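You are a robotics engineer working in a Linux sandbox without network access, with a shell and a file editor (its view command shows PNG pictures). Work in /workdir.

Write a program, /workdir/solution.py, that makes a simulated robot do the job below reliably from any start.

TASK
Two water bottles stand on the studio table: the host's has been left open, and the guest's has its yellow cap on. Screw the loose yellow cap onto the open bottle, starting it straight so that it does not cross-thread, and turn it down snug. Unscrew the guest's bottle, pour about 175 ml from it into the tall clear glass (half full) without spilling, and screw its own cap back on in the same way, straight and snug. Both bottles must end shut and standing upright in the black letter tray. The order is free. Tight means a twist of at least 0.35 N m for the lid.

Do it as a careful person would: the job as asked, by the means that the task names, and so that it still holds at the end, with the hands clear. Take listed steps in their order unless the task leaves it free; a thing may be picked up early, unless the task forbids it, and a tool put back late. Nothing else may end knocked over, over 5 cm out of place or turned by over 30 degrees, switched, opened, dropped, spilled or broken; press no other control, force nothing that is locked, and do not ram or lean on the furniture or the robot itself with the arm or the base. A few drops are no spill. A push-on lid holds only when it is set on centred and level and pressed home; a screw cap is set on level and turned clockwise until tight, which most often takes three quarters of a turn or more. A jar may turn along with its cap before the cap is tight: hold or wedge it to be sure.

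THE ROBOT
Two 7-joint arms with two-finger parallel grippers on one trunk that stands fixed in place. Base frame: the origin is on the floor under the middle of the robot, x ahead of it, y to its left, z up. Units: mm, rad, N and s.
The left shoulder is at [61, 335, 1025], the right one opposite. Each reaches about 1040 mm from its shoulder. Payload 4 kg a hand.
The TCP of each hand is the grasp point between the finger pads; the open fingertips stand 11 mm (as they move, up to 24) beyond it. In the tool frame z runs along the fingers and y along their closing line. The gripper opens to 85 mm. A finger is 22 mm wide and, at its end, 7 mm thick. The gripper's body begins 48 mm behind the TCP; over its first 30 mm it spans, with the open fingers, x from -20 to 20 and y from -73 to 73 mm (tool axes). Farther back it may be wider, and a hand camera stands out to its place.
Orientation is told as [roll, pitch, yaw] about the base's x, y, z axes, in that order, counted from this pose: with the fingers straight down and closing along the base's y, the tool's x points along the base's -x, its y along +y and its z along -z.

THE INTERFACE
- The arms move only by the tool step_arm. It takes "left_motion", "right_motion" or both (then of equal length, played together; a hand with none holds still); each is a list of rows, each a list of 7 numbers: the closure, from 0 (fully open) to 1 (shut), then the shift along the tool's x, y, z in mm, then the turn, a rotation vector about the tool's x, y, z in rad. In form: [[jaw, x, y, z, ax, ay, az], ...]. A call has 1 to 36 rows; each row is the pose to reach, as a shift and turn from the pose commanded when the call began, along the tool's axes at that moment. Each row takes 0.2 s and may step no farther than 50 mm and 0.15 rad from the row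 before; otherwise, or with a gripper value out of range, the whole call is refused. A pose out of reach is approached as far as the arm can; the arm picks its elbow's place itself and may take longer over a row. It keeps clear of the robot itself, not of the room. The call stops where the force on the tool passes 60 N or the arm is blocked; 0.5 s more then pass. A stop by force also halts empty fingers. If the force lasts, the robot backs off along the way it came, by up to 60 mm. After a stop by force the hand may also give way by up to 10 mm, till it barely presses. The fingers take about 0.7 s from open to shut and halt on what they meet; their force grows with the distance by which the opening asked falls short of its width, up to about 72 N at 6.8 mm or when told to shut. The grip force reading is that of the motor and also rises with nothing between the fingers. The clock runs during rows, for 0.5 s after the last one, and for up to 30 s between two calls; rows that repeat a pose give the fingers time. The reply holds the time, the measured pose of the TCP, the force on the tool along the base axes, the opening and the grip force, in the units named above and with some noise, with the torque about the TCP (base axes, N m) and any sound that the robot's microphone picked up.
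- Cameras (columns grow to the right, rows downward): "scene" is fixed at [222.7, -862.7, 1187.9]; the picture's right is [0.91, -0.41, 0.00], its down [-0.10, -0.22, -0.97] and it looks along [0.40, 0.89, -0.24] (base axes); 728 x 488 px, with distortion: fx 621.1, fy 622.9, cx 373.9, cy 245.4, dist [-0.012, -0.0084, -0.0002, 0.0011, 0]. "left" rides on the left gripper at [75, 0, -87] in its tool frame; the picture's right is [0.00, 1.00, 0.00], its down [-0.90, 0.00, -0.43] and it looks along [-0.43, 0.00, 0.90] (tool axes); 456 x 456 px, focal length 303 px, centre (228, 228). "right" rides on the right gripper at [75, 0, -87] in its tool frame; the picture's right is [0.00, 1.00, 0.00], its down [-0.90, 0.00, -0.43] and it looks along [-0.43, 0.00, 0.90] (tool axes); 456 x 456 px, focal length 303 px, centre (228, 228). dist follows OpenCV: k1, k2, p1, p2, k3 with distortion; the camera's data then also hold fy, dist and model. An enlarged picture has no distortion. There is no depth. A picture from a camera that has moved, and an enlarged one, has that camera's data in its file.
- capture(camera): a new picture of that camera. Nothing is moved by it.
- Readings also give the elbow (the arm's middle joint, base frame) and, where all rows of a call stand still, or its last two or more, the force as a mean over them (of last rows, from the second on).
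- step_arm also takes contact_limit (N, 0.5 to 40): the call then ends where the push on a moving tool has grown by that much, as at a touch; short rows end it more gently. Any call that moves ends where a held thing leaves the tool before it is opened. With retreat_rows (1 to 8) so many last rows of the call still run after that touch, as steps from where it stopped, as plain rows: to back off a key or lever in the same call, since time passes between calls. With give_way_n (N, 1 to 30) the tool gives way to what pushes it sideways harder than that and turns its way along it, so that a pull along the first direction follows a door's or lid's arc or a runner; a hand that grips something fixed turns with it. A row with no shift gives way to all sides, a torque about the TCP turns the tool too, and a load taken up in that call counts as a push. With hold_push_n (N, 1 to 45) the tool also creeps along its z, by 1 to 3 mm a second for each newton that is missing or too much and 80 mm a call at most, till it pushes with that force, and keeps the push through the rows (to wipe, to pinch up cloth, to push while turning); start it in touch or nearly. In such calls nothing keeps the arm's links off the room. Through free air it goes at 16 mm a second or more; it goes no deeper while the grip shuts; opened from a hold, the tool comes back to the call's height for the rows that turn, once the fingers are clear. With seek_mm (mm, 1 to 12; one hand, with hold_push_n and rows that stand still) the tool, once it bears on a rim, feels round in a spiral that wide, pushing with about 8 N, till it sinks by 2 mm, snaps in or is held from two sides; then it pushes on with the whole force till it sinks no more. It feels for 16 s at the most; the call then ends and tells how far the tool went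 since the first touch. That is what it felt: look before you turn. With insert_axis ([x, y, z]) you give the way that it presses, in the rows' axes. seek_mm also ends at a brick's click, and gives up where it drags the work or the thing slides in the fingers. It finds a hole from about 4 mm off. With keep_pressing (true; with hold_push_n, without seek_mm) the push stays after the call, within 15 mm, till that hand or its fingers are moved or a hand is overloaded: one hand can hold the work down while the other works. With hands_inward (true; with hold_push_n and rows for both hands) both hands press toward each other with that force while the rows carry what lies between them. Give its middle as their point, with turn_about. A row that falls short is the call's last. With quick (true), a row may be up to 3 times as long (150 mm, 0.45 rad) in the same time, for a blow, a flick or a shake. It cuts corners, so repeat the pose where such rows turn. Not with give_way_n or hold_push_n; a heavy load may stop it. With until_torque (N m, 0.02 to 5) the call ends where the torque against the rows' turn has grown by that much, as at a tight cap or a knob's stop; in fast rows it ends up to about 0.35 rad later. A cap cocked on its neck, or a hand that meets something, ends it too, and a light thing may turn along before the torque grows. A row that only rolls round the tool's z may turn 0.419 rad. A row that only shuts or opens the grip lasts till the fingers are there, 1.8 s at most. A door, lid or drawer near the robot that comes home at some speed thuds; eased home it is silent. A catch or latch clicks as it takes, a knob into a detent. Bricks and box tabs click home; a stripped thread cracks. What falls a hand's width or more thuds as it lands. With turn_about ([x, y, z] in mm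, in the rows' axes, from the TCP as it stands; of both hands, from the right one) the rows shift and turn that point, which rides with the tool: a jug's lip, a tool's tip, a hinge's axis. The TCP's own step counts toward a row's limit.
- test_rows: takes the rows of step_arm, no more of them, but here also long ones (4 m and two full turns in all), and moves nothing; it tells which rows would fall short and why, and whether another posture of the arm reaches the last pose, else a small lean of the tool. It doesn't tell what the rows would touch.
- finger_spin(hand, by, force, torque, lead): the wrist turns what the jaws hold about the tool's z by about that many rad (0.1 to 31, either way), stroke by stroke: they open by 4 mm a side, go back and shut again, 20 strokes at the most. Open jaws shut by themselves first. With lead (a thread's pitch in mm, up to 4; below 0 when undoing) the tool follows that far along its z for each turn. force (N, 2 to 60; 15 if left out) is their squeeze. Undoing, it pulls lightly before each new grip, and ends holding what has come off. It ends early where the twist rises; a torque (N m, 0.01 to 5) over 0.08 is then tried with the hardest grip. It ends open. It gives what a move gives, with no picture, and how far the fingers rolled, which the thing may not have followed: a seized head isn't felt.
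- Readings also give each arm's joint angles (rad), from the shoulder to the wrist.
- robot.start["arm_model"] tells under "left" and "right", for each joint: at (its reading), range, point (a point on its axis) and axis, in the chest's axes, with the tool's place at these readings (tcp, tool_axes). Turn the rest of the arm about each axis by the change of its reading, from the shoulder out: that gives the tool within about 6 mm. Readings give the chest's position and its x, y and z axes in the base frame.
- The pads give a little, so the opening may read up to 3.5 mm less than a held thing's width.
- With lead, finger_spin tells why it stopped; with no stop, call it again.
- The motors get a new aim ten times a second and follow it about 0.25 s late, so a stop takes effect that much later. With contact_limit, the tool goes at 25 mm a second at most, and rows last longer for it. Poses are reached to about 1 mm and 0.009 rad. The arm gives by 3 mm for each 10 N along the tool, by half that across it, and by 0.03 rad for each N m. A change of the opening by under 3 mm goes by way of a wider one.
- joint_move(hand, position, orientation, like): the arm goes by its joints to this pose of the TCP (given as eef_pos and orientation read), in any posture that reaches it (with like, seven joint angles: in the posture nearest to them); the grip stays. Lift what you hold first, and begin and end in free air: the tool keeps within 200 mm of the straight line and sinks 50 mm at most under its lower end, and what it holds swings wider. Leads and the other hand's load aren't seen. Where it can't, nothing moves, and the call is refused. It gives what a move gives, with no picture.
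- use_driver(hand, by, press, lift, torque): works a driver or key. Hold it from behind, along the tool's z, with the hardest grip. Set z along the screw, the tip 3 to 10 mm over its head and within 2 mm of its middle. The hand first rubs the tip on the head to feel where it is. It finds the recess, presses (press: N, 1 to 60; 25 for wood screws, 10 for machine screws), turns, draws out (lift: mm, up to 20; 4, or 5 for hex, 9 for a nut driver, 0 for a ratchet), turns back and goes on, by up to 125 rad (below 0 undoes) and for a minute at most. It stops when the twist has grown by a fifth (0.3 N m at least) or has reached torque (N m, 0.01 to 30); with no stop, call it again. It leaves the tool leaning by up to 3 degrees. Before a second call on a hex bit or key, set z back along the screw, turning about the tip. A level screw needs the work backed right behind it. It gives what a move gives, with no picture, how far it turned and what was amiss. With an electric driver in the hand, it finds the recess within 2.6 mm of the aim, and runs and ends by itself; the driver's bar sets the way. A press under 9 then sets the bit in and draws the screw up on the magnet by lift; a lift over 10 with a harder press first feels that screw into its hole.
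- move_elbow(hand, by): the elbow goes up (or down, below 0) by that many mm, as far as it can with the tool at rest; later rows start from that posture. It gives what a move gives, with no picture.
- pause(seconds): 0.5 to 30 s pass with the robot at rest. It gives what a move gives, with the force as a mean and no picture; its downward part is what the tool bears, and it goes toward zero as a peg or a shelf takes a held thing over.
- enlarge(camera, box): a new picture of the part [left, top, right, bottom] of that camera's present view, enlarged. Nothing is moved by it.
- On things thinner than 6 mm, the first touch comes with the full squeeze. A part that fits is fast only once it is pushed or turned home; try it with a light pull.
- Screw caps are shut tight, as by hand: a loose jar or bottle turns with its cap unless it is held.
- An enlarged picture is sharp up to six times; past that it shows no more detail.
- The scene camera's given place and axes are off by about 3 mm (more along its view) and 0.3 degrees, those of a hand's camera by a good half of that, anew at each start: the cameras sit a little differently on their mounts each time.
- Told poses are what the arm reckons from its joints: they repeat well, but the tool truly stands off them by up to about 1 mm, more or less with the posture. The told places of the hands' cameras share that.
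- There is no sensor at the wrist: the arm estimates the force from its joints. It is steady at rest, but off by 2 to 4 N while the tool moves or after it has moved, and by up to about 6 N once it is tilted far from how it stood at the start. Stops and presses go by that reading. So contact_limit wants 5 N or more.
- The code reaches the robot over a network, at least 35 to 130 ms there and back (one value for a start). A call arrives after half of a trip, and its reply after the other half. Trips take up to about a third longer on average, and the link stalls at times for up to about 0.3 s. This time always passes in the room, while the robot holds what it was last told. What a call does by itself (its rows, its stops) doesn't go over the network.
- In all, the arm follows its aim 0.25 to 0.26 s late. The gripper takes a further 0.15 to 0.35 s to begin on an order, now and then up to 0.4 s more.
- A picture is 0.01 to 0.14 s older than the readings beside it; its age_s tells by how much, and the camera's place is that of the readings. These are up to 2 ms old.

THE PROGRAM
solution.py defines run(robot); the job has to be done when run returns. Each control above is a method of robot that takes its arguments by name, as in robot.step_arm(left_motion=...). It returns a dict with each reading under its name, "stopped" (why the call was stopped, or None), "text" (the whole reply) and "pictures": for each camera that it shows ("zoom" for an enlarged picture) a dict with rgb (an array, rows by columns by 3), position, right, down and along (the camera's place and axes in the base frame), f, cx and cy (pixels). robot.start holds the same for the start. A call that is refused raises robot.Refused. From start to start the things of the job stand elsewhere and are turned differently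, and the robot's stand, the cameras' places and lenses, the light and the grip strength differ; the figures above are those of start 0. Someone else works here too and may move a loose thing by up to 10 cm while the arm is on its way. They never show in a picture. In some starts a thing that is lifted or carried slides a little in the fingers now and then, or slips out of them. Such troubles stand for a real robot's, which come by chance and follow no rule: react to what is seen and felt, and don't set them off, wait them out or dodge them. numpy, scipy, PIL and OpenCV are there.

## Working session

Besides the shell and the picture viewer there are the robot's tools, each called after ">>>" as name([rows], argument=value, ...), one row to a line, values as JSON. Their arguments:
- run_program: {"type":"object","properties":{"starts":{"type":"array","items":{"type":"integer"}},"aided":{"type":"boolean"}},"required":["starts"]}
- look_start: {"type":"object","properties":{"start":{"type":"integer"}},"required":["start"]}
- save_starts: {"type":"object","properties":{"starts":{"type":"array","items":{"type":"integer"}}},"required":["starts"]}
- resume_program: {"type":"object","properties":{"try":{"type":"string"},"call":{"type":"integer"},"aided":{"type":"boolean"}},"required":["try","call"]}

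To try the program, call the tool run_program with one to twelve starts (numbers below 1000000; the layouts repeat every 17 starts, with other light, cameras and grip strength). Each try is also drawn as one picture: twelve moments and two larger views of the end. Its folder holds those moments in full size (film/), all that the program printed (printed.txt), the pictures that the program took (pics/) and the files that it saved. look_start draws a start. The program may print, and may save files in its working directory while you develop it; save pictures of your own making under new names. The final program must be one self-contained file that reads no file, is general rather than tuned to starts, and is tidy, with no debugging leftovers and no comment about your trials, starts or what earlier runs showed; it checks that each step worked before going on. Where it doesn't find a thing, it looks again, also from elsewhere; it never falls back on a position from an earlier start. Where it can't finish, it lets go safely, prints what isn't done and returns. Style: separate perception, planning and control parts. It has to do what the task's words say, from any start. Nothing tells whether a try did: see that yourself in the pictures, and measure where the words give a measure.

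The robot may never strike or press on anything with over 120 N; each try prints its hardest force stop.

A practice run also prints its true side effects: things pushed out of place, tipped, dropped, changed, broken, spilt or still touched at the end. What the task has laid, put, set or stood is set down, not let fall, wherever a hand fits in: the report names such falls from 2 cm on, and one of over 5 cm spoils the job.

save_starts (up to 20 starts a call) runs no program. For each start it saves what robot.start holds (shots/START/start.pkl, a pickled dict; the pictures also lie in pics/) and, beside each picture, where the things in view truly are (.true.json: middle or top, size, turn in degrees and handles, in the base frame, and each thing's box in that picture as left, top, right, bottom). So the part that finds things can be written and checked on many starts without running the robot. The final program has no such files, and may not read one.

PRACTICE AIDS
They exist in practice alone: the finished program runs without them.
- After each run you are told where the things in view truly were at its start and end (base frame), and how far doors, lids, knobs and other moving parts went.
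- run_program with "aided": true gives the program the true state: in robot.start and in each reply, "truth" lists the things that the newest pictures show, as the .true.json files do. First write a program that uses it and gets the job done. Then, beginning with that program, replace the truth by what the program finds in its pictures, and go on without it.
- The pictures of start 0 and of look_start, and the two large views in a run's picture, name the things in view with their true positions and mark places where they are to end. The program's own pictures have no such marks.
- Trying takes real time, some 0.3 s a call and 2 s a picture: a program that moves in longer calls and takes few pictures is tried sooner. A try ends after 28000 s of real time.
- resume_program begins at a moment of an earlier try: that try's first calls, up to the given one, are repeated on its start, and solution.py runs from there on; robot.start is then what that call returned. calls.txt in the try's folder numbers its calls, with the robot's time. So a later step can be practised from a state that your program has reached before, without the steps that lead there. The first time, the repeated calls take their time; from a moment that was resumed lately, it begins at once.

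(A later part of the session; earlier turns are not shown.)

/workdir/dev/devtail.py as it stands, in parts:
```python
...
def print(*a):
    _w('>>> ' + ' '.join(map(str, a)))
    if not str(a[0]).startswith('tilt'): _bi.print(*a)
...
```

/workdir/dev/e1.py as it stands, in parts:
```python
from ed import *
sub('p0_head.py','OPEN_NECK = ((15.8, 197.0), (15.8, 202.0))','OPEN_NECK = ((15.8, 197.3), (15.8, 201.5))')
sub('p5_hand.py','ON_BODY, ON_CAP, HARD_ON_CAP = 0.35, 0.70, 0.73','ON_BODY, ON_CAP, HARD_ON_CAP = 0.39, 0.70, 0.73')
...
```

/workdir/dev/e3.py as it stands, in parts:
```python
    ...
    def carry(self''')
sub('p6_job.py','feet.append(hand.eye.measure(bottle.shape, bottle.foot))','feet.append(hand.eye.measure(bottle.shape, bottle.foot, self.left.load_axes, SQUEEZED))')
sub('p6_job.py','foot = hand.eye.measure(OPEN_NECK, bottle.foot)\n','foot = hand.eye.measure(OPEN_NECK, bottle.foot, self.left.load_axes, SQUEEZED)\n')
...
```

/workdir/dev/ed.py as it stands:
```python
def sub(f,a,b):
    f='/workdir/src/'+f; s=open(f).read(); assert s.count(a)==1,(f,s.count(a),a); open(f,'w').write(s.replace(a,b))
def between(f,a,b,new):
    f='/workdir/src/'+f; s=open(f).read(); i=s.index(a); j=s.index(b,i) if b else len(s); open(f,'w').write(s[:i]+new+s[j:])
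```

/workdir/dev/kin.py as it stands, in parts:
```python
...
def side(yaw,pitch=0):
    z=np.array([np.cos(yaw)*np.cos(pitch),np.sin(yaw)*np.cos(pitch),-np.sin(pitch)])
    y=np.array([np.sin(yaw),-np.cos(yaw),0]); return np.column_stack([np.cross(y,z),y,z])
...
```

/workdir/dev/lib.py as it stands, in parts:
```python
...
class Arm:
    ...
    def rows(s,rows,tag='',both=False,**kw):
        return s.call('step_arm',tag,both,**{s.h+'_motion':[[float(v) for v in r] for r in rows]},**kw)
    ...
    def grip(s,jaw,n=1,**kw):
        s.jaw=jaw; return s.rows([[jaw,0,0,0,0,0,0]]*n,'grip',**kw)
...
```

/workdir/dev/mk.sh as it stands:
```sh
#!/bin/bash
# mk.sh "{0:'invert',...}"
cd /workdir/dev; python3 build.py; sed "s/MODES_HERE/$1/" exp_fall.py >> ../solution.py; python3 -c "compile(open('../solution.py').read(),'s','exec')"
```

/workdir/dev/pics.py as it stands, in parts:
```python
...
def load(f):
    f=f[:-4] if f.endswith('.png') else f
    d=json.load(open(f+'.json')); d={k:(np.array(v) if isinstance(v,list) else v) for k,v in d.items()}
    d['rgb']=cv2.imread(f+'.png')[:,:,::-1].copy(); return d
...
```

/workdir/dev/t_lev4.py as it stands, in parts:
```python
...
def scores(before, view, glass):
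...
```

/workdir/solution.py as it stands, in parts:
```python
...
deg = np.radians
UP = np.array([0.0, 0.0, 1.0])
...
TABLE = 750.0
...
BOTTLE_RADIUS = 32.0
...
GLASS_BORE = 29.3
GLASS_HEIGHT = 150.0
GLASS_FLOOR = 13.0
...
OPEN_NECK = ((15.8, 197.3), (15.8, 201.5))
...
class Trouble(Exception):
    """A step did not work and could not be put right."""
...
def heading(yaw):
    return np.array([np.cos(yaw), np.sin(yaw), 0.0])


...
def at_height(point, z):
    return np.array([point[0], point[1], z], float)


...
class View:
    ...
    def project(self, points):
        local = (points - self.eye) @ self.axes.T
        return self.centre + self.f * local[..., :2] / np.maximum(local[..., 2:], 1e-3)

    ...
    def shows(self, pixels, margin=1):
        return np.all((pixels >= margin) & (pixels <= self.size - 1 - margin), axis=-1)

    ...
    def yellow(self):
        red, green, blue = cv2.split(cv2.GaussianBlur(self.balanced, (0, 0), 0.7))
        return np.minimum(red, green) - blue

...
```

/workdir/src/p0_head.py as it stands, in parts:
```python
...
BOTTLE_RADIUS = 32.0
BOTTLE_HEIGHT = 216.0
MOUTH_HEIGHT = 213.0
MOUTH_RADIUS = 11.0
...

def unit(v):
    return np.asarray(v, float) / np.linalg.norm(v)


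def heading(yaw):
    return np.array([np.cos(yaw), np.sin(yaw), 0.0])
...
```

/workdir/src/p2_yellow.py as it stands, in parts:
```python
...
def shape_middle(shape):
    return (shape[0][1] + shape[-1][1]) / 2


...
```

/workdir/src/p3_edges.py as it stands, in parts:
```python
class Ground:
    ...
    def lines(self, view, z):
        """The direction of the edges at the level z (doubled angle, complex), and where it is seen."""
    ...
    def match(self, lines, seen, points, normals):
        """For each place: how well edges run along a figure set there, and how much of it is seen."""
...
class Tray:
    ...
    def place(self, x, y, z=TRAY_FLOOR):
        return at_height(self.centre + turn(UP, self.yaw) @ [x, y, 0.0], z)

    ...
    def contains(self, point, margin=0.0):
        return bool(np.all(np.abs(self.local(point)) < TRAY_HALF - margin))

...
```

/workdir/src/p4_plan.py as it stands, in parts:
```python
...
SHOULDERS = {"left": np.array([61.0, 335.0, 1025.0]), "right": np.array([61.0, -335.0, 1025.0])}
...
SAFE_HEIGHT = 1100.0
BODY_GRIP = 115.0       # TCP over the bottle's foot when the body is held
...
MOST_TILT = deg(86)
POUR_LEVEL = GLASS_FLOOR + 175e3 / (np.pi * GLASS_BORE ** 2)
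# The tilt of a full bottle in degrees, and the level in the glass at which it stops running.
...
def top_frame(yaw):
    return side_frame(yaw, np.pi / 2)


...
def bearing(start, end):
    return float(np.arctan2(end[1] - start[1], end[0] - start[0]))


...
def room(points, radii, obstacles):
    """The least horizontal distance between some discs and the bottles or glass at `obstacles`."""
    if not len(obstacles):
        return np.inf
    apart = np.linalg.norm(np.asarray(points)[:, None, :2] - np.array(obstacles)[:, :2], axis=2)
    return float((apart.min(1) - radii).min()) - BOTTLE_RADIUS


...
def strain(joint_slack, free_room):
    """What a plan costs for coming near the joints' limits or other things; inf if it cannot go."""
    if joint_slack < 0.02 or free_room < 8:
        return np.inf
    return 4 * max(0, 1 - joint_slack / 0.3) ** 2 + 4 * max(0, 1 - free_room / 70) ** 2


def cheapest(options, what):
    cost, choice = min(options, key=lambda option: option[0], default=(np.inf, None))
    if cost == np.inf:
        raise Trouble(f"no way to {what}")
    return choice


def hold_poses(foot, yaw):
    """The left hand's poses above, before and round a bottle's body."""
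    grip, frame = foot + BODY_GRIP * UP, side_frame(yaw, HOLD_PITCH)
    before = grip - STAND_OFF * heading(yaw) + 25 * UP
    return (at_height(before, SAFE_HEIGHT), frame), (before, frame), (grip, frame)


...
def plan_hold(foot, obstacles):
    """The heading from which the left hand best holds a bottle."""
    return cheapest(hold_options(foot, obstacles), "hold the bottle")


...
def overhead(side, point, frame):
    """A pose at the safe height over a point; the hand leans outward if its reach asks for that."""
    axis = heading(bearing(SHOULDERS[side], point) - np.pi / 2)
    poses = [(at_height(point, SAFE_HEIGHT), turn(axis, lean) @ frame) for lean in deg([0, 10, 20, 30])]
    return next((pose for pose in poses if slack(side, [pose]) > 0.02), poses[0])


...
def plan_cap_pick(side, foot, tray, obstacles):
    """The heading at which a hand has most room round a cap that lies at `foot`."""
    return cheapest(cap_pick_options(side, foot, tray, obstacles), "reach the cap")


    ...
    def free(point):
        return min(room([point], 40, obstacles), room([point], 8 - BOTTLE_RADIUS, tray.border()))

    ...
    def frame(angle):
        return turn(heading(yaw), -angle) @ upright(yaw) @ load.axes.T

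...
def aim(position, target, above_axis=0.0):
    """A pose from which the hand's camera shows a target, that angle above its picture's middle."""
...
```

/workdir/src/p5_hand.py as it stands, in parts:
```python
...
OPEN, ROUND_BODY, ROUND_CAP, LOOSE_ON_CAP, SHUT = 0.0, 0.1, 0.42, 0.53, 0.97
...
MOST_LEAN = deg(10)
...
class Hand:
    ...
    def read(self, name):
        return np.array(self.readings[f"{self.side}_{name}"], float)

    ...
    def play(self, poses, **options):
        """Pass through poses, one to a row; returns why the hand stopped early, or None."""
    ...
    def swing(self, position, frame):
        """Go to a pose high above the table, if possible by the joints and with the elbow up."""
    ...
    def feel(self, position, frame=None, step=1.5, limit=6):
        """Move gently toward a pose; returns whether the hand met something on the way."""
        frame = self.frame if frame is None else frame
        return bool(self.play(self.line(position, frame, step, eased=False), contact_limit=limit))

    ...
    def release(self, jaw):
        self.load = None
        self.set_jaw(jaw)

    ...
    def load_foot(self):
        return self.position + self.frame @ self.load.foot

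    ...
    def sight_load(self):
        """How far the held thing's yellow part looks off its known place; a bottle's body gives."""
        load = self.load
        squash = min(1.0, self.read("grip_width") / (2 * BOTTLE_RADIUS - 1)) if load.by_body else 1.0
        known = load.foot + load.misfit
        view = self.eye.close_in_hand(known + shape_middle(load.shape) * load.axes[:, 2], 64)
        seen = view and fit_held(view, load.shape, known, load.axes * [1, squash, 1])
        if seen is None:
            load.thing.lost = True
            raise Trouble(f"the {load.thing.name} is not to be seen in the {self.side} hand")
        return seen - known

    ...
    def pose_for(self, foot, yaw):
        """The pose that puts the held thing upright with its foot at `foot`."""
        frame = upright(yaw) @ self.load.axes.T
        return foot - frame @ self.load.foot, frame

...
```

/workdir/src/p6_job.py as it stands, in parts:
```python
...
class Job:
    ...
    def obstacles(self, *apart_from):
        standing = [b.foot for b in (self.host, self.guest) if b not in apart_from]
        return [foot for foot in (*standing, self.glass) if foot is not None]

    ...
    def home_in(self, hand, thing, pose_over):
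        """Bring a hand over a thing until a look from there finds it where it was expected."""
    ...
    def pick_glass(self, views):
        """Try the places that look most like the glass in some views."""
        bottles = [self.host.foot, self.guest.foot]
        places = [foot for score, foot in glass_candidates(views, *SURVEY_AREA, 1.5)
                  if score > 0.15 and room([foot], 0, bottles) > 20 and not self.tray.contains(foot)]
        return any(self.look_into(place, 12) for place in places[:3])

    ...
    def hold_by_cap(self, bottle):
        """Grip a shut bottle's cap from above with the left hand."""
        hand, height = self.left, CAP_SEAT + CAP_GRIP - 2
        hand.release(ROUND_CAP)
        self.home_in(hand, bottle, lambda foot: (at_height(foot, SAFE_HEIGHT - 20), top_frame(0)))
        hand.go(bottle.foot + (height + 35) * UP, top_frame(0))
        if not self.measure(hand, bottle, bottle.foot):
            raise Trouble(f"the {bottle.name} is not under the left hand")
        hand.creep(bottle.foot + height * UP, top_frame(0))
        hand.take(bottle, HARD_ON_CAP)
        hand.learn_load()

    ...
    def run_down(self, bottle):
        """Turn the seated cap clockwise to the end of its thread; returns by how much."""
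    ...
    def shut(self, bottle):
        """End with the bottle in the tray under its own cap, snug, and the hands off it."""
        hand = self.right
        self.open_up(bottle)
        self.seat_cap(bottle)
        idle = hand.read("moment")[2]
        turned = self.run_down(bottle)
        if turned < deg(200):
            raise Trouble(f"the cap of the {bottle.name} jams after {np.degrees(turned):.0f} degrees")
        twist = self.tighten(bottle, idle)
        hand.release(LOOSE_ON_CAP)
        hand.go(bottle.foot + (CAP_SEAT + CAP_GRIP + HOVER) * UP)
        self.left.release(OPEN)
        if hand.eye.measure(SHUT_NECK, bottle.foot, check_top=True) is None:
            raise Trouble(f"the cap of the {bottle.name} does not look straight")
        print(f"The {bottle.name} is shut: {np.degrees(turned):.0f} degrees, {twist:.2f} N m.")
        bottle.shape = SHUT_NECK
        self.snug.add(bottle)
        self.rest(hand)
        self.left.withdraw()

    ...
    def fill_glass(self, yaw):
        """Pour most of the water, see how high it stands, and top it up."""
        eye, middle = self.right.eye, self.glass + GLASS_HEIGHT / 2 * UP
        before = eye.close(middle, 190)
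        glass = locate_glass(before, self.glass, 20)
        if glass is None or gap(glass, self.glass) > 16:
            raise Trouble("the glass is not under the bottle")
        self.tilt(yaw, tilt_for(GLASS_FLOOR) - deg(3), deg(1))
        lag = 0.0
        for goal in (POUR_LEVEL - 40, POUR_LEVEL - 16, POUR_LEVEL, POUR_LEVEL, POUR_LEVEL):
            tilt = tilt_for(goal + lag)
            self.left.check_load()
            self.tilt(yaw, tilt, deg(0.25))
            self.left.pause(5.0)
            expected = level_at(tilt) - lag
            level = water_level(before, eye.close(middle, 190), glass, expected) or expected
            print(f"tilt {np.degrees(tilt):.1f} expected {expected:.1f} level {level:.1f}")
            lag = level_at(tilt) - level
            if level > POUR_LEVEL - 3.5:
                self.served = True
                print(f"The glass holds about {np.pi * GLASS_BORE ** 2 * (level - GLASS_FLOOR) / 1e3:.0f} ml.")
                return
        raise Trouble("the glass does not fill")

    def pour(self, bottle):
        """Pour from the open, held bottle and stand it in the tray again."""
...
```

```bash
cd /workdir/dev; python3 - <<'E'
from ed import sub
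sub('p0_head.py','''def unit(v):
    return np.asarray(v, float) / np.linalg.norm(v)


''','')
sub('p0_head.py','BOTTLE_HEIGHT = 216.0\n','')
sub('p6_job.py','''            print(f"tilt {np.degrees(tilt):.1f} expected {expected:.1f} level {level:.1f}")
''','')
E
cd ../src; awk 'length>100{print FILENAME":"FNR": "$0}' p*.py
```

```text
p2_yellow.py:21:     """Points round the hull of some pixels, closer together in its bends, and their outward normals."""
p2_yellow.py:46:     """For each of some zooms, the shift in the shape's axes that lays its outline best on the yellow."""
p2_yellow.py:107:     """Fit a shape's outline to the yellow near `foot`; `leeway` is the doubt along each of its axes.
p2_yellow.py:134:     """Whether a flat cap, whose upper face lies round `top`, shows a bright rim with shade inside."""
p2_yellow.py:137:     rim, inside = (np.median(view.sample(view.tone, view.project(top + r * arc))) for r in (14.0, 11.8))
p2_yellow.py:156:     """Feet of the yellow patches that have about the shape's outline and are no neck of `bottles`."""
p3_edges.py:8:         self.points = np.stack(np.meshgrid(*(np.arange(a, b, pitch) for a, b in zip(low, high))), -1)
p3_edges.py:11:         """The direction of the edges at the level z (doubled angle, complex), and where it is seen."""
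p3_edges.py:25:         """For each place: how well edges run along a figure set there, and how much of it is seen."""
p3_edges.py:43:     """Places where a glass's rim and floor circles are both drawn, best first, with their scores."""
p3_edges.py:48:         total, share = np.sum([ground.match(*ground.lines(view, TABLE + height), radius * ring, ring)
p3_edges.py:63:     rise, run = (gaussian_filter((gaussian_filter(patch, (1.5, 2.5, 0), order) ** 2).sum(2), (1.5, 1))
p3_edges.py:75:         new, old = (level_lines(np.log(seen.sample(seen.rgb, pixels) + 20)) for seen in (view, before))
p3_edges.py:78:     return float(heights[best]) if score[best] > 0.1 and abs(heights[best] - expected) < 22 else None
p3_edges.py:97:         """Points along everything that stands at full height, the stubs at the open end included."""
p3_edges.py:104:         """Points along all that a fingertip can meet: the walls, and the low lip at the open end."""
p3_edges.py:159:         """An enlarged picture, `span` mm wide, round a point in the tool's axes; None if out of sight."""
p3_edges.py:171:         """An enlarged view round a point, or None; it is placed by the readings that steer the hand."""
p4_plan.py:85:     forearm = hand[-1] + np.array([[40], [80], [120]]) * heading(bearing(hand[-1], SHOULDERS["left"]))
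p4_plan.py:132:     poses = [(at_height(point, SAFE_HEIGHT), turn(axis, lean) @ frame) for lean in deg([0, 10, 20, 30])]
p4_plan.py:137:     """A place in the tray, near `wish`, at which both hands can work on a bottle; and the heading."""
p4_plan.py:141:         cost = strain(top_slack("right", foot, (980, SAFE_HEIGHT)), room([foot], 75, obstacles + lying))
p4_plan.py:157:     """Corners of the way that a bottle's foot takes: as low as it can be, and on the robot's side."""
p4_plan.py:195:     """A place in the tray at which the left hand can lay a cap for the right, and its heading there."""
p4_plan.py:210:     return cheapest([(strain(np.inf, free(foot - 26 * way)), way) for way in (axis, -axis)], "topple the cap")
p4_plan.py:214:     """Poses that roll a cap by a quarter turn round its `centre`, the fingertips clear of the table."""
p4_plan.py:271:     """The stages that bring a bottle beside the glass; the last has the heading at which to pour."""
p5_hand.py:44:         """Account for a shift of the yellow part: a body slides along itself and swings about the grip."""
p5_hand.py:50:         lean = np.clip(self.lean + across / (shape_middle(OPEN_NECK) - BODY_GRIP), -MOST_LEAN, MOST_LEAN)
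p5_hand.py:126:                 rows.append([self.jaw, *map(float, frame.T @ (target - position)), *map(float, spin)])
p5_hand.py:190:         """Poses that turn the hand anticlockwise, seen from above, about the thing that it holds."""
p5_hand.py:240:         squash = min(1.0, self.read("grip_width") / (2 * BOTTLE_RADIUS - 1)) if load.by_body else 1.0
p5_hand.py:250:         """See where a cap sits in the fingers, or how a bottle looks that has not yet been lifted."""
p5_hand.py:293:             if self.feel(*self.pose_for(foot - 9 * UP, self.yaw)) and self.load_foot[2] < foot[2] + 5:
p5_hand.py:348:         """Turn a cap over that lies flat between the open fingers: onto its edge, then onto its face."""
p6_job.py:43:         """Note where exactly a thing stands that a hand sees at about `place`; returns whether it does."""
p6_job.py:46:             least_support = 0.4 if self.tray.contains(place) else 0.7   # the tray holds no other yellow
p6_job.py:55:         """Look for a thing from where the hand is, first at its last place; returns whether it is seen."""
p6_job.py:105:             if self.tray and all(thing.foot is not None for thing in things) and self.pick_glass(views):
p6_job.py:114:         self.left.swing(*aim(at_height(place - [70, 0, 0], SAFE_HEIGHT + 20), place + GLASS_HEIGHT * UP))
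p6_job.py:124:                   if score > 0.15 and room([foot], 0, bottles) > 20 and not self.tray.contains(foot)]
p6_job.py:155:         self.home_in(hand, bottle, lambda foot: hold_poses(foot, plan_hold(foot, self.obstacles(bottle)))[0])
p6_job.py:264:         """Note where a bottle stands; a neck that has been squeezed looks farther off than it is."""
p6_job.py:270:         """Find where the right camera truly sits, from two looks at a neck with the wrist rolled."""
p6_job.py:285:             hand.side, foot, top_frame(plan_cap_pick(hand.side, foot, self.tray, self.obstacles()))))
p6_job.py:309:         """Find a cap that has fallen and get it to lie upright, with the right hand close above it."""
p6_job.py:409:         """Set the held cap level and centred on the neck; the left hand gives the bottle play for that."""
p6_job.py:444:         """Turn the cap on in small steps until it is snug; `idle` is the moment read with no twist."""
p6_job.py:474:             raise Trouble(f"the cap of the {bottle.name} jams after {np.degrees(turned):.0f} degrees")
p6_job.py:490:         """Let the right hand look at the glass; returns whether it stands where it was thought to."""
p6_job.py:545:                 print(f"The glass holds about {np.pi * GLASS_BORE ** 2 * (level - GLASS_FLOOR) / 1e3:.0f} ml.")
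```

```bash
cd /workdir/dev; python3 - <<'E'
from ed import sub
P2,P3,P4,P5,P6='p2_yellow.py','p3_edges.py','p4_plan.py','p5_hand.py','p6_job.py'
sub(P2,"Points round the hull of some pixels, closer together in its bends, and their outward normals.","Points round the hull of some pixels, denser in its bends, and their outward normals.")
sub(P2,"For each of some zooms, the shift in the shape's axes that lays its outline best on the yellow.","For each of some zooms, the shift that lays a shape's outline best on the yellow.")
sub(P2,"Fit a shape's outline to the yellow near `foot`; `leeway` is the doubt along each of its axes.","Fit a shape's outline to the yellow near `foot`; `leeway` is the doubt along its axes.")
sub(P2,"Whether a flat cap, whose upper face lies round `top`, shows a bright rim with shade inside.","Whether a flat cap with its upper face at `top` shows a bright rim with shade inside.")
sub(P2,"view.project(top + r * arc))) for r in (14.0, 11.8))","view.project(top + r * arc)))\n                   for r in (14.0, 11.8))")
sub(P2,"Feet of the yellow patches that have about the shape's outline and are no neck of `bottles`.","Feet of the yellow patches that look like the shape and are no neck of `bottles`.")
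sub(P3,"        self.points = np.stack(np.meshgrid(*(np.arange(a, b, pitch) for a, b in zip(low, high))), -1)","        ticks = (np.arange(a, b, pitch) for a, b in zip(low, high))\n        self.points = np.stack(np.meshgrid(*ticks), -1)")
sub(P3,"The direction of the edges at the level z (doubled angle, complex), and where it is seen.","The direction of the edges at the level z (doubled angle, complex), and what is seen.")
sub(P3,"For each place: how well edges run along a figure set there, and how much of it is seen.","For each place: how well edges run along a figure set there, and how much of it shows.")
sub(P3,"Places where a glass's rim and floor circles are both drawn, best first, with their scores.","Scores and places at which a glass's rim and floor are both drawn, best first.")
sub(P3,"""        total, share = np.sum([ground.match(*ground.lines(view, TABLE + height), radius * ring, ring)
                               for view in views], axis=0)
""","""        layers = (ground.lines(view, TABLE + height) for view in views)
        total, share = np.sum([ground.match(*layer, radius * ring, ring) for layer in layers], 0)
""")
sub(P3,"""    rise, run = (gaussian_filter((gaussian_filter(patch, (1.5, 2.5, 0), order) ** 2).sum(2), (1.5, 1))
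                 for order in ((1, 0, 0), (0, 1, 0)))
""","""    slopes = (gaussian_filter(patch, (1.5, 2.5, 0), order) for order in ((1, 0, 0), (0, 1, 0)))
    rise, run = (gaussian_filter((slope ** 2).sum(2), (1.5, 1)) for slope in slopes)
""")
sub(P3,"pixels) + 20)) for seen in (view, before))","pixels) + 20))\n                    for seen in (view, before))")
sub(P3,"    return float(heights[best]) if score[best] > 0.1 and abs(heights[best] - expected) < 22 else None","    level = float(heights[best])\n    return level if score[best] > 0.1 and abs(level - expected) < 22 else None")
sub(P3,"Points along everything that stands at full height, the stubs at the open end included.","Points along all that stands at full height, the stubs at the open end included.")
sub(P3,"Points along all that a fingertip can meet: the walls, and the low lip at the open end.","Points along all that a fingertip can meet: the walls and the open end's low lip.")
sub(P3,"An enlarged picture, `span` mm wide, round a point in the tool's axes; None if out of sight.","An enlarged picture, `span` mm wide, round a point in the tool's axes, if in sight.")
sub(P3,"An enlarged view round a point, or None; it is placed by the readings that steer the hand.","An enlarged view round a point, or None; it is placed by the hand's own readings.")
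sub(P4,"""    forearm = hand[-1] + np.array([[40], [80], [120]]) * heading(bearing(hand[-1], SHOULDERS["left"]))""","""    inward = heading(bearing(hand[-1], SHOULDERS["left"]))
    forearm = hand[-1] + np.array([[40], [80], [120]]) * inward""")
sub(P4,"@ frame) for lean in deg([0, 10, 20, 30])]","@ frame)\n             for lean in deg([0, 10, 20, 30])]")
sub(P4,"A place in the tray, near `wish`, at which both hands can work on a bottle; and the heading.","A place in the tray, near `wish`, where both hands can work on a bottle; and the heading.")
sub(P4,"(980, SAFE_HEIGHT)), room([foot], 75, obstacles + lying))","(980, SAFE_HEIGHT)),\n                      room([foot], 75, obstacles + lying))")
sub(P4,"Corners of the way that a bottle's foot takes: as low as it can be, and on the robot's side.","Corners of the way of a bottle's foot: as low as it can be, and on the robot's side.")
sub(P4,"A place in the tray at which the left hand can lay a cap for the right, and its heading there.","A place in the tray where the left hand can lay a cap for the right; and its heading.")
sub(P4,"""    return cheapest([(strain(np.inf, free(foot - 26 * way)), way) for way in (axis, -axis)], "topple the cap")""","""    options = [(strain(np.inf, free(foot - 26 * way)), way) for way in (axis, -axis)]
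    return cheapest(options, "topple the cap")""")
sub(P4,"Poses that roll a cap by a quarter turn round its `centre`, the fingertips clear of the table.","Poses that roll a cap by a quarter turn round its `centre`, fingertips clear of the table.")
sub(P4,"The stages that bring a bottle beside the glass; the last has the heading at which to pour.","The stages that bring a bottle beside the glass; the last has the heading for the pour.")
sub(P5,"Account for a shift of the yellow part: a body slides along itself and swings about the grip.","Take in a shift of the yellow part: a body slides lengthwise and swings in the grip.")
sub(P5,"""        lean = np.clip(self.lean + across / (shape_middle(OPEN_NECK) - BODY_GRIP), -MOST_LEAN, MOST_LEAN)""","""        lever = shape_middle(OPEN_NECK) - BODY_GRIP
        lean = np.clip(self.lean + across / lever, -MOST_LEAN, MOST_LEAN)""")
sub(P5,"""                rows.append([self.jaw, *map(float, frame.T @ (target - position)), *map(float, spin)])""","""                rows.append([self.jaw, *(frame.T @ (target - position)).tolist(), *spin.tolist()])""")
sub(P5,"Poses that turn the hand anticlockwise, seen from above, about the thing that it holds.","Poses that turn the hand anticlockwise, seen from above, about what it holds.")
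sub(P5,"""        load = self.load
        squash = min(1.0, self.read("grip_width") / (2 * BOTTLE_RADIUS - 1)) if load.by_body else 1.0""","""        load, width = self.load, self.read("grip_width")
        squash = min(1.0, width / (2 * BOTTLE_RADIUS - 1)) if load.by_body else 1.0""")
sub(P5,"See where a cap sits in the fingers, or how a bottle looks that has not yet been lifted.","See where a cap sits in the fingers, or how a bottle looks before it is lifted.")
sub(P5,"""            if self.feel(*self.pose_for(foot - 9 * UP, self.yaw)) and self.load_foot[2] < foot[2] + 5:""","""            touched = self.feel(*self.pose_for(foot - 9 * UP, self.yaw))
            if touched and self.load_foot[2] < foot[2] + 5:""")
sub(P5,"Turn a cap over that lies flat between the open fingers: onto its edge, then onto its face.","Turn a cap over that lies between the open fingers: onto its edge, then flat again.")
sub(P6,"Note where exactly a thing stands that a hand sees at about `place`; returns whether it does.","Note a thing's exact place if a hand sees it at about `place`; returns whether so.")
sub(P6,"""            least_support = 0.4 if self.tray.contains(place) else 0.7   # the tray holds no other yellow
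""","""            # In the black tray nothing else is yellow, so a part of the outline will do there.
            least_support = 0.4 if self.tray.contains(place) else 0.7
""")
sub(P6,"Look for a thing from where the hand is, first at its last place; returns whether it is seen.","Whether a hand sees a thing from where it is; it looks at the last place first.")
sub(P6,"""            if self.tray and all(thing.foot is not None for thing in things) and self.pick_glass(views):""","""            found = self.tray and all(thing.foot is not None for thing in things)
            if found and self.pick_glass(views):""")
sub(P6,"""        self.left.swing(*aim(at_height(place - [70, 0, 0], SAFE_HEIGHT + 20), place + GLASS_HEIGHT * UP))""","""        above = at_height(place - [70, 0, 0], SAFE_HEIGHT + 20)
        self.left.swing(*aim(above, place + GLASS_HEIGHT * UP))""")
sub(P6,"room([foot], 0, bottles) > 20 and not self.tray.contains(foot)]","room([foot], 0, bottles) > 20\n                  and not self.tray.contains(foot)]")
sub(P6,"""        self.home_in(hand, bottle, lambda foot: hold_poses(foot, plan_hold(foot, self.obstacles(bottle)))[0])""","""        self.home_in(hand, bottle,
                     lambda foot: hold_poses(foot, plan_hold(foot, self.obstacles(bottle)))[0])""")
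sub(P6,"Note where a bottle stands; a neck that has been squeezed looks farther off than it is.","Note where a bottle stands; a squeezed neck looks farther off than it is.")
sub(P6,"Find where the right camera truly sits, from two looks at a neck with the wrist rolled.","Find where the right camera sits, from two looks at a neck with the wrist rolled.")
sub(P6,"""        hand.release(ROUND_CAP)
        self.home_in(hand, cap, lambda foot: overhead(
            hand.side, foot, top_frame(plan_cap_pick(hand.side, foot, self.tray, self.obstacles()))))
""","""        def pose_over(foot):
            yaw = plan_cap_pick(hand.side, foot, self.tray, self.obstacles())
            return overhead(hand.side, foot, top_frame(yaw))

        hand.release(ROUND_CAP)
        self.home_in(hand, cap, pose_over)
""")
sub(P6,"Find a cap that has fallen and get it to lie upright, with the right hand close above it.","Find a fallen cap and get it to lie upright, with the right hand close above it.")
sub(P6,"Set the held cap level and centred on the neck; the left hand gives the bottle play for that.","Set the held cap level and centred on the neck, while the left hand gives it play.")
sub(P6,"Turn the cap on in small steps until it is snug; `idle` is the moment read with no twist.","Turn the cap on in small steps until it is snug; `idle` is the moment with no twist.")
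sub(P6,"""        turned = self.run_down(bottle)
        if turned < deg(200):
            raise Trouble(f"the cap of the {bottle.name} jams after {np.degrees(turned):.0f} degrees")""","""        degrees = np.degrees(self.run_down(bottle))
        if degrees < 200:
            raise Trouble(f"the cap of the {bottle.name} jams after {degrees:.0f} degrees")""")
sub(P6,"{np.degrees(turned):.0f} degrees, {twist","{degrees:.0f} degrees, {twist")
sub(P6,"Let the right hand look at the glass; returns whether it stands where it was thought to.","Let the right hand look at the glass; returns whether it is still in its place.")
sub(P6,"""{np.pi * GLASS_BORE ** 2 * (level - GLASS_FLOOR) / 1e3:.0f} ml""","""{(level - GLASS_FLOOR) * ML_PER_MM:.0f} ml""")
sub(P4,"POUR_LEVEL = GLASS_FLOOR + 175e3 / (np.pi * GLASS_BORE ** 2)","ML_PER_MM = np.pi * GLASS_BORE ** 2 / 1000\nPOUR_LEVEL = GLASS_FLOOR + 175 / ML_PER_MM")
E
cd ../src; awk 'length>100{print FILENAME":"FNR": "$0}' p*.py; cd ../dev; python3 build.py final; python3 -c "compile(open('../solution.py').read(),'s','exec')"; cat build.py
```

```text
1856 lines
import glob,sys
def source(upto='p9'):
    return ''.join(open(f).read() for f in sorted(glob.glob('/workdir/src/p*.py')) if f.split('/')[-1][:2]<=upto)
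if __name__=='__main__':
    s=source()
    if 'final' not in sys.argv: s+=open('/workdir/dev/devtail.py').read()
    open('/workdir/solution.py','w').write(s); compile(s,'s','exec'); print(len(s.splitlines()),'lines')
```

```bash
cd /workdir; head -qn1 runs/018_start*/printed.txt; cd dev; ./mk.sh "{14:'watch',10:'offhigh',13:'watch',2:'beside'}"
```

```text
MODE 0 invert
MODE 1 offhigh
MODE 10 watch
MODE 11 beside
MODE 12 high
MODE 13 swing
MODE 14 watch
MODE 15 farleft
MODE 16 offhigh
MODE 2 edge
MODE 6 hover2
MODE 9 far
1907 lines
```

```bash
cd /workdir/dev; ./mk.sh "{14:'watch',10:'watch',13:'watch',2:'beside'}"
```

```text
1907 lines
```

>>> run_program(starts=[14,10,13,2], aided=true)

```text
start 14: the program ran to its end; ended at 1047 s after 490 calls; force stops 0; side effects: none; picture: runs/019_start14/film.png
truly, at the start (base frame, mm): water bottle middle [597.0, -369.0, 856.0], turned -9.0 degrees; letter tray middle [498.0, -112.0, 782.0], turned 13.0 degrees; water bottle middle [506.0, 152.0, 856.0], turned -91.0 degrees; tall glass middle [459.0, 442.0, 825.0], turned 129.0 degrees; lid middle [506.0, 152.0, 960.0], turned -91.0 degrees; guest boom swivel middle [704.0, 71.0, 847.0], turned to -0.0 degrees (shut 0.0, open 40.0)
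truly, at the end (base frame, mm): water bottle middle [573.0, -198.0, 860.0], turned -1.0 degrees; letter tray middle [499.0, -112.0, 782.0], turned 13.0 degrees; water bottle middle [476.0, -73.0, 860.0], turned -91.0 degrees; tall glass middle [459.0, 442.0, 825.0], turned 129.0 degrees; lid middle [573.0, -198.0, 964.0], turned -114.0 degrees
truly, parts that move: guest boom swivel turns from 0 (shut) to 40 (open) degrees: -0 at the start, -0 to -0 on the way, -0 at the end; dial turns from 0 (shut) to 355 (open) degrees: 0 at the start, 0 to 0 on the way, 0 at the end; host boom swivel turns from 0 (shut) to 40 (open) degrees: -0 at the start, -0 to -0 on the way, -0 at the end; host boom arm turns from 0 (shut) to 45 (open) degrees: -0 at the start, -0 to -0 on the way, -0 at the end; guest fader slides from 0 (shut) to 60 (open) mm: 60 at the start, 60 to 60 on the way, 60 at the end; guest gain knob turns from 0 (shut) to 270 (open) degrees: 135 at the start, 135 to 135 on the way, 135 at the end
MODE 14 watch
The host's bottle is shut: 271 degrees, 0.61 N m.
INJECT after tilt
Trouble: the guest's cap slipped out of the right hand.
Trouble: no way to reach the cap.
Trouble: no way to reach the cap.
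Trouble: no way to reach the cap.
Trouble: no way to reach the cap.
Trouble: no way to reach the cap.
Trouble: no way to reach the cap.
Trouble: no way to reach the cap.
Trouble: no way to reach the cap.
Trouble: no way to reach the cap.
Not done: the glass is not poured; the guest's bottle has not been shut snug.

start 10: the program ran to its end; ended at 1540 s after 711 calls; force stops 0; side effects: none; picture: runs/019_start10/film.png
truly, at the start (base frame, mm): water bottle middle [549.0, -305.0, 856.0], turned -131.0 degrees; letter tray middle [520.0, -50.0, 782.0], turned 0.0 degrees; water bottle middle [516.0, 206.0, 856.0], turned -6.0 degrees; tall glass middle [572.0, 373.0, 825.0], turned -115.0 degrees; lid middle [516.0, 206.0, 960.0], turned -6.0 degrees; guest boom swivel middle [704.0, 121.0, 847.0], turned to -0.0 degrees (shut 0.0, open 40.0); lid middle [450.0, -320.0, 756.0], turned -90.0 degrees; host boom swivel middle [714.0, -237.0, 847.0], turned to -0.0 degrees (shut 0.0, open 40.0)
truly, at the end (base frame, mm): water bottle middle [468.0, -150.0, 860.0], turned -118.0 degrees; letter tray middle [520.0, -51.0, 782.0], turned 0.0 degrees; water bottle middle [515.0, 19.0, 860.0], turned -10.0 degrees; tall glass middle [572.0, 373.0, 825.0], turned -115.0 degrees; lid middle [468.0, -150.0, 964.0], turned 172.0 degrees
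truly, parts that move: guest boom swivel turns from 0 (shut) to 40 (open) degrees: -0 at the start, -0 to -0 on the way, -0 at the end; host boom swivel turns from 0 (shut) to 40 (open) degrees: -0 at the start, -0 to -0 on the way, -0 at the end; dial turns from 0 (shut) to 355 (open) degrees: 0 at the start, 0 to 0 on the way, 0 at the end; guest fader slides from 0 (shut) to 60 (open) mm: 60 at the start, 60 to 60 on the way, 60 at the end; guest mute button slides from 0 (shut) to 2 (open) mm: -0 at the start, -0 to -0 on the way, -0 at the end; guest gain knob turns from 0 (shut) to 270 (open) degrees: 135 at the start, 135 to 135 on the way, 135 at the end; host boom arm turns from 0 (shut) to 45 (open) degrees: -0 at the start, -0 to -0 on the way, -0 at the end; host fader slides from 0 (shut) to 60 (open) mm: 60 at the start, 60 to 60 on the way, 60 at the end
MODE 10 watch
Trouble: the host's cap slipped out of the right hand.
The host's cap has slid by 0.7 mm.
The host's bottle is shut: 272 degrees, 0.57 N m.
INJECT after tilt
Trouble: the guest's cap slipped out of the right hand.
The host's bottle has slid by 23.6 mm.
Trouble: the host's bottle is sliding out of the left hand.
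Trouble: the guest's cap is not under the right hand.
Trouble: the right hand did not get through: stopped in row 15 (right hand): the held thing left the tool; the commanded pose is now the measured one.
Trouble: the guest's cap slipped out of the right hand.
Trouble: the guest's cap slipped out of the right hand.
The guest's bottle is shut: 262 degrees, 0.57 N m.
Not done: the glass is not poured.

start 13: the program ran to its end; ended at 682 s after 367 calls; force stops 0; side effects: none; picture: runs/019_start13/film.png
truly, at the start (base frame, mm): water bottle middle [533.0, -377.0, 856.0], turned 102.0 degrees; letter tray middle [520.0, -100.0, 782.0], turned 0.0 degrees; water bottle middle [612.0, 142.0, 856.0], turned 81.0 degrees; tall glass middle [474.0, 277.0, 825.0], turned 75.0 degrees; lid middle [612.0, 142.0, 960.0], turned 81.0 degrees; guest boom swivel middle [704.0, 71.0, 847.0], turned to -0.0 degrees (shut 0.0, open 40.0); lid middle [450.0, -370.0, 756.0], turned -90.0 degrees
truly, at the end (base frame, mm): water bottle middle [570.0, -199.0, 860.0], turned 113.0 degrees; letter tray middle [520.0, -100.0, 782.0], turned 0.0 degrees; water bottle middle [522.0, -47.0, 860.0], turned 84.0 degrees; tall glass middle [474.0, 277.0, 825.0], turned 75.0 degrees; lid middle [570.0, -199.0, 964.0], turned -162.0 degrees
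truly, parts that move: guest boom swivel turns from 0 (shut) to 40 (open) degrees: -0 at the start, -0 to -0 on the way, -0 at the end; dial turns from 0 (shut) to 355 (open) degrees: 0 at the start, 0 to 0 on the way, 0 at the end; host boom swivel turns from 0 (shut) to 40 (open) degrees: -0 at the start, -0 to -0 on the way, -0 at the end; host boom arm turns from 0 (shut) to 45 (open) degrees: -0 at the start, -0 to -0 on the way, -0 at the end; guest fader slides from 0 (shut) to 60 (open) mm: 60 at the start, 60 to 60 on the way, 60 at the end; guest mute button slides from 0 (shut) to 2 (open) mm: -0 at the start, -0 to -0 on the way, -0 at the end; guest gain knob turns from 0 (shut) to 270 (open) degrees: 135 at the start, 135 to 135 on the way, 135 at the end; guest boom arm turns from 0 (shut) to 45 (open) degrees: -0 at the start, -0 to -0 on the way, -0 at the end
MODE 13 watch
The host's bottle is shut: 272 degrees, 0.60 N m.
INJECT after tilt
Trouble: the guest's cap slipped out of the right hand.
The glass holds about 174 ml.
The guest's bottle is shut: 260 degrees, 0.56 N m.
The job is done.

start 2: the program ran to its end; ended at 714 s after 376 calls; force stops 0; side effects: none; picture: runs/019_start2/film.png
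truly, at the start (base frame, mm): water bottle middle [580.0, -311.0, 856.0], turned 90.0 degrees; letter tray middle [520.0, 0.0, 782.0], turned 0.0 degrees; water bottle middle [630.0, 230.0, 856.0], turned -129.0 degrees; tall glass middle [626.0, 401.0, 825.0], turned 6.0 degrees; lid middle [630.0, 230.0, 960.0], turned -129.0 degrees; music fader middle [480.0, -735.0, 788.0], slid to 0.0 (shut 0.0, open 60.0); guest fader middle [540.0, -635.0, 788.0], slid to 60.0 (shut 0.0, open 60.0)
truly, at the end (base frame, mm): water bottle middle [564.0, -104.0, 860.0], turned 73.0 degrees; letter tray middle [519.0, -1.0, 782.0], turned 0.0 degrees; water bottle middle [494.0, 48.0, 860.0], turned -121.0 degrees; tall glass middle [626.0, 401.0, 825.0], turned 6.0 degrees
truly, parts that move: music fader slides from 0 (shut) to 60 (open) mm: 0 at the start, 0 to 0 on the way, 0 at the end; guest fader slides from 0 (shut) to 60 (open) mm: 60 at the start, 60 to 60 on the way, 60 at the end; guest boom swivel turns from 0 (shut) to 40 (open) degrees: -0 at the start, -0 to -0 on the way, -0 at the end; dial turns from 0 (shut) to 355 (open) degrees: 0 at the start, 0 to 0 on the way, 0 at the end; host boom swivel turns from 0 (shut) to 40 (open) degrees: -0 at the start, -0 to -0 on the way, -0 at the end; guest mute button slides from 0 (shut) to 2 (open) mm: -0 at the start, -0 to -0 on the way, -0 at the end; guest gain knob turns from 0 (shut) to 270 (open) degrees: 135 at the start, 135 to 135 on the way, 135 at the end; host boom arm turns from 0 (shut) to 45 (open) degrees: -0 at the start, -0 to -0 on the way, -0 at the end
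MODE 2 beside
INJECT after swing
Trouble: the host's cap slipped out of the right hand.
The host's bottle is shut: 272 degrees, 0.59 N m.
The glass holds about 178 ml.
The guest's cap has slid by 2.8 mm.
The guest's bottle is shut: 262 degrees, 0.59 N m.
The job is done.
```

```bash
cd /workdir/dev; grep -n ">>>" ../runs/019_start14/log.txt | head -8; awk '/INJECT/{f=1} f' ../runs/019_start14/log.txt | grep -B8 -m1 "no way to reach" | sed -E 's/ q\[[^]]*\]//' | cut -c1-200; echo; awk '/^[0-9]+ /{n=$1} />>>/{print n, $0}' ../runs/019_start10/log.txt | cut -c1-150
```

```text
1:>>> MODE 14 watch
167:>>> The host's bottle is shut: 271 degrees, 0.61 N m.
317:>>> INJECT after tilt
330:>>> Trouble: the guest's cap slipped out of the right hand.
413:>>> Trouble: no way to reach the cap.
455:>>> Trouble: no way to reach the cap.
498:>>> Trouble: no way to reach the cap.
539:>>> Trouble: no way to reach the cap.
      fit_yellow 3 [521.8 -262.1 769.6] d[0.0 0.0 0.0] sup 0.00
      fit_yellow 3 [522.6 -261.3 769.6] d[0.0 0.0 0.0] sup 0.00
      fit_yellow 3 [523.2 -260.4 769.6] d[0.0 0.0 0.0] sup 0.00
      fit_yellow 3 [523.7 -259.3 769.6] d[0.0 0.0 0.0] sup 0.00
      fit_yellow 3 [524.0 -258.2 769.6] d[0.0 0.0 0.0] sup 0.00
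238 st/serve_guest/open_up/fetch_cap/pick_cap/retrieve/spot/wide capture
239 eve/spot/<genexpr>/measure/measure_fallen_cap/close/enlarged enlarge
      fit_yellow 3 [568.4 42.9 754.8] d[-3.9 -3.4 0.8] sup 0.97
>>> Trouble: no way to reach the cap.

 >>> MODE 10 watch
75 >>> Trouble: the host's cap slipped out of the right hand.
143 >>> The host's cap has slid by 0.7 mm.
167 >>> The host's bottle is shut: 272 degrees, 0.57 N m.
253 >>> INJECT after tilt
262 >>> Trouble: the guest's cap slipped out of the right hand.
325 >>> The host's bottle has slid by 23.6 mm.
325 >>> Trouble: the host's bottle is sliding out of the left hand.
398 >>> Trouble: the guest's cap is not under the right hand.
469 >>> Trouble: the right hand did not get through: stopped in row 15 (right hand): the held thing left the tool; the commanded pose is now the measu
519 >>> Trouble: the guest's cap slipped out of the right hand.
606 >>> Trouble: the guest's cap slipped out of the right hand.
702 >>> The guest's bottle is shut: 262 degrees, 0.57 N m.
711 >>> Not done: the glass is not poured.
```

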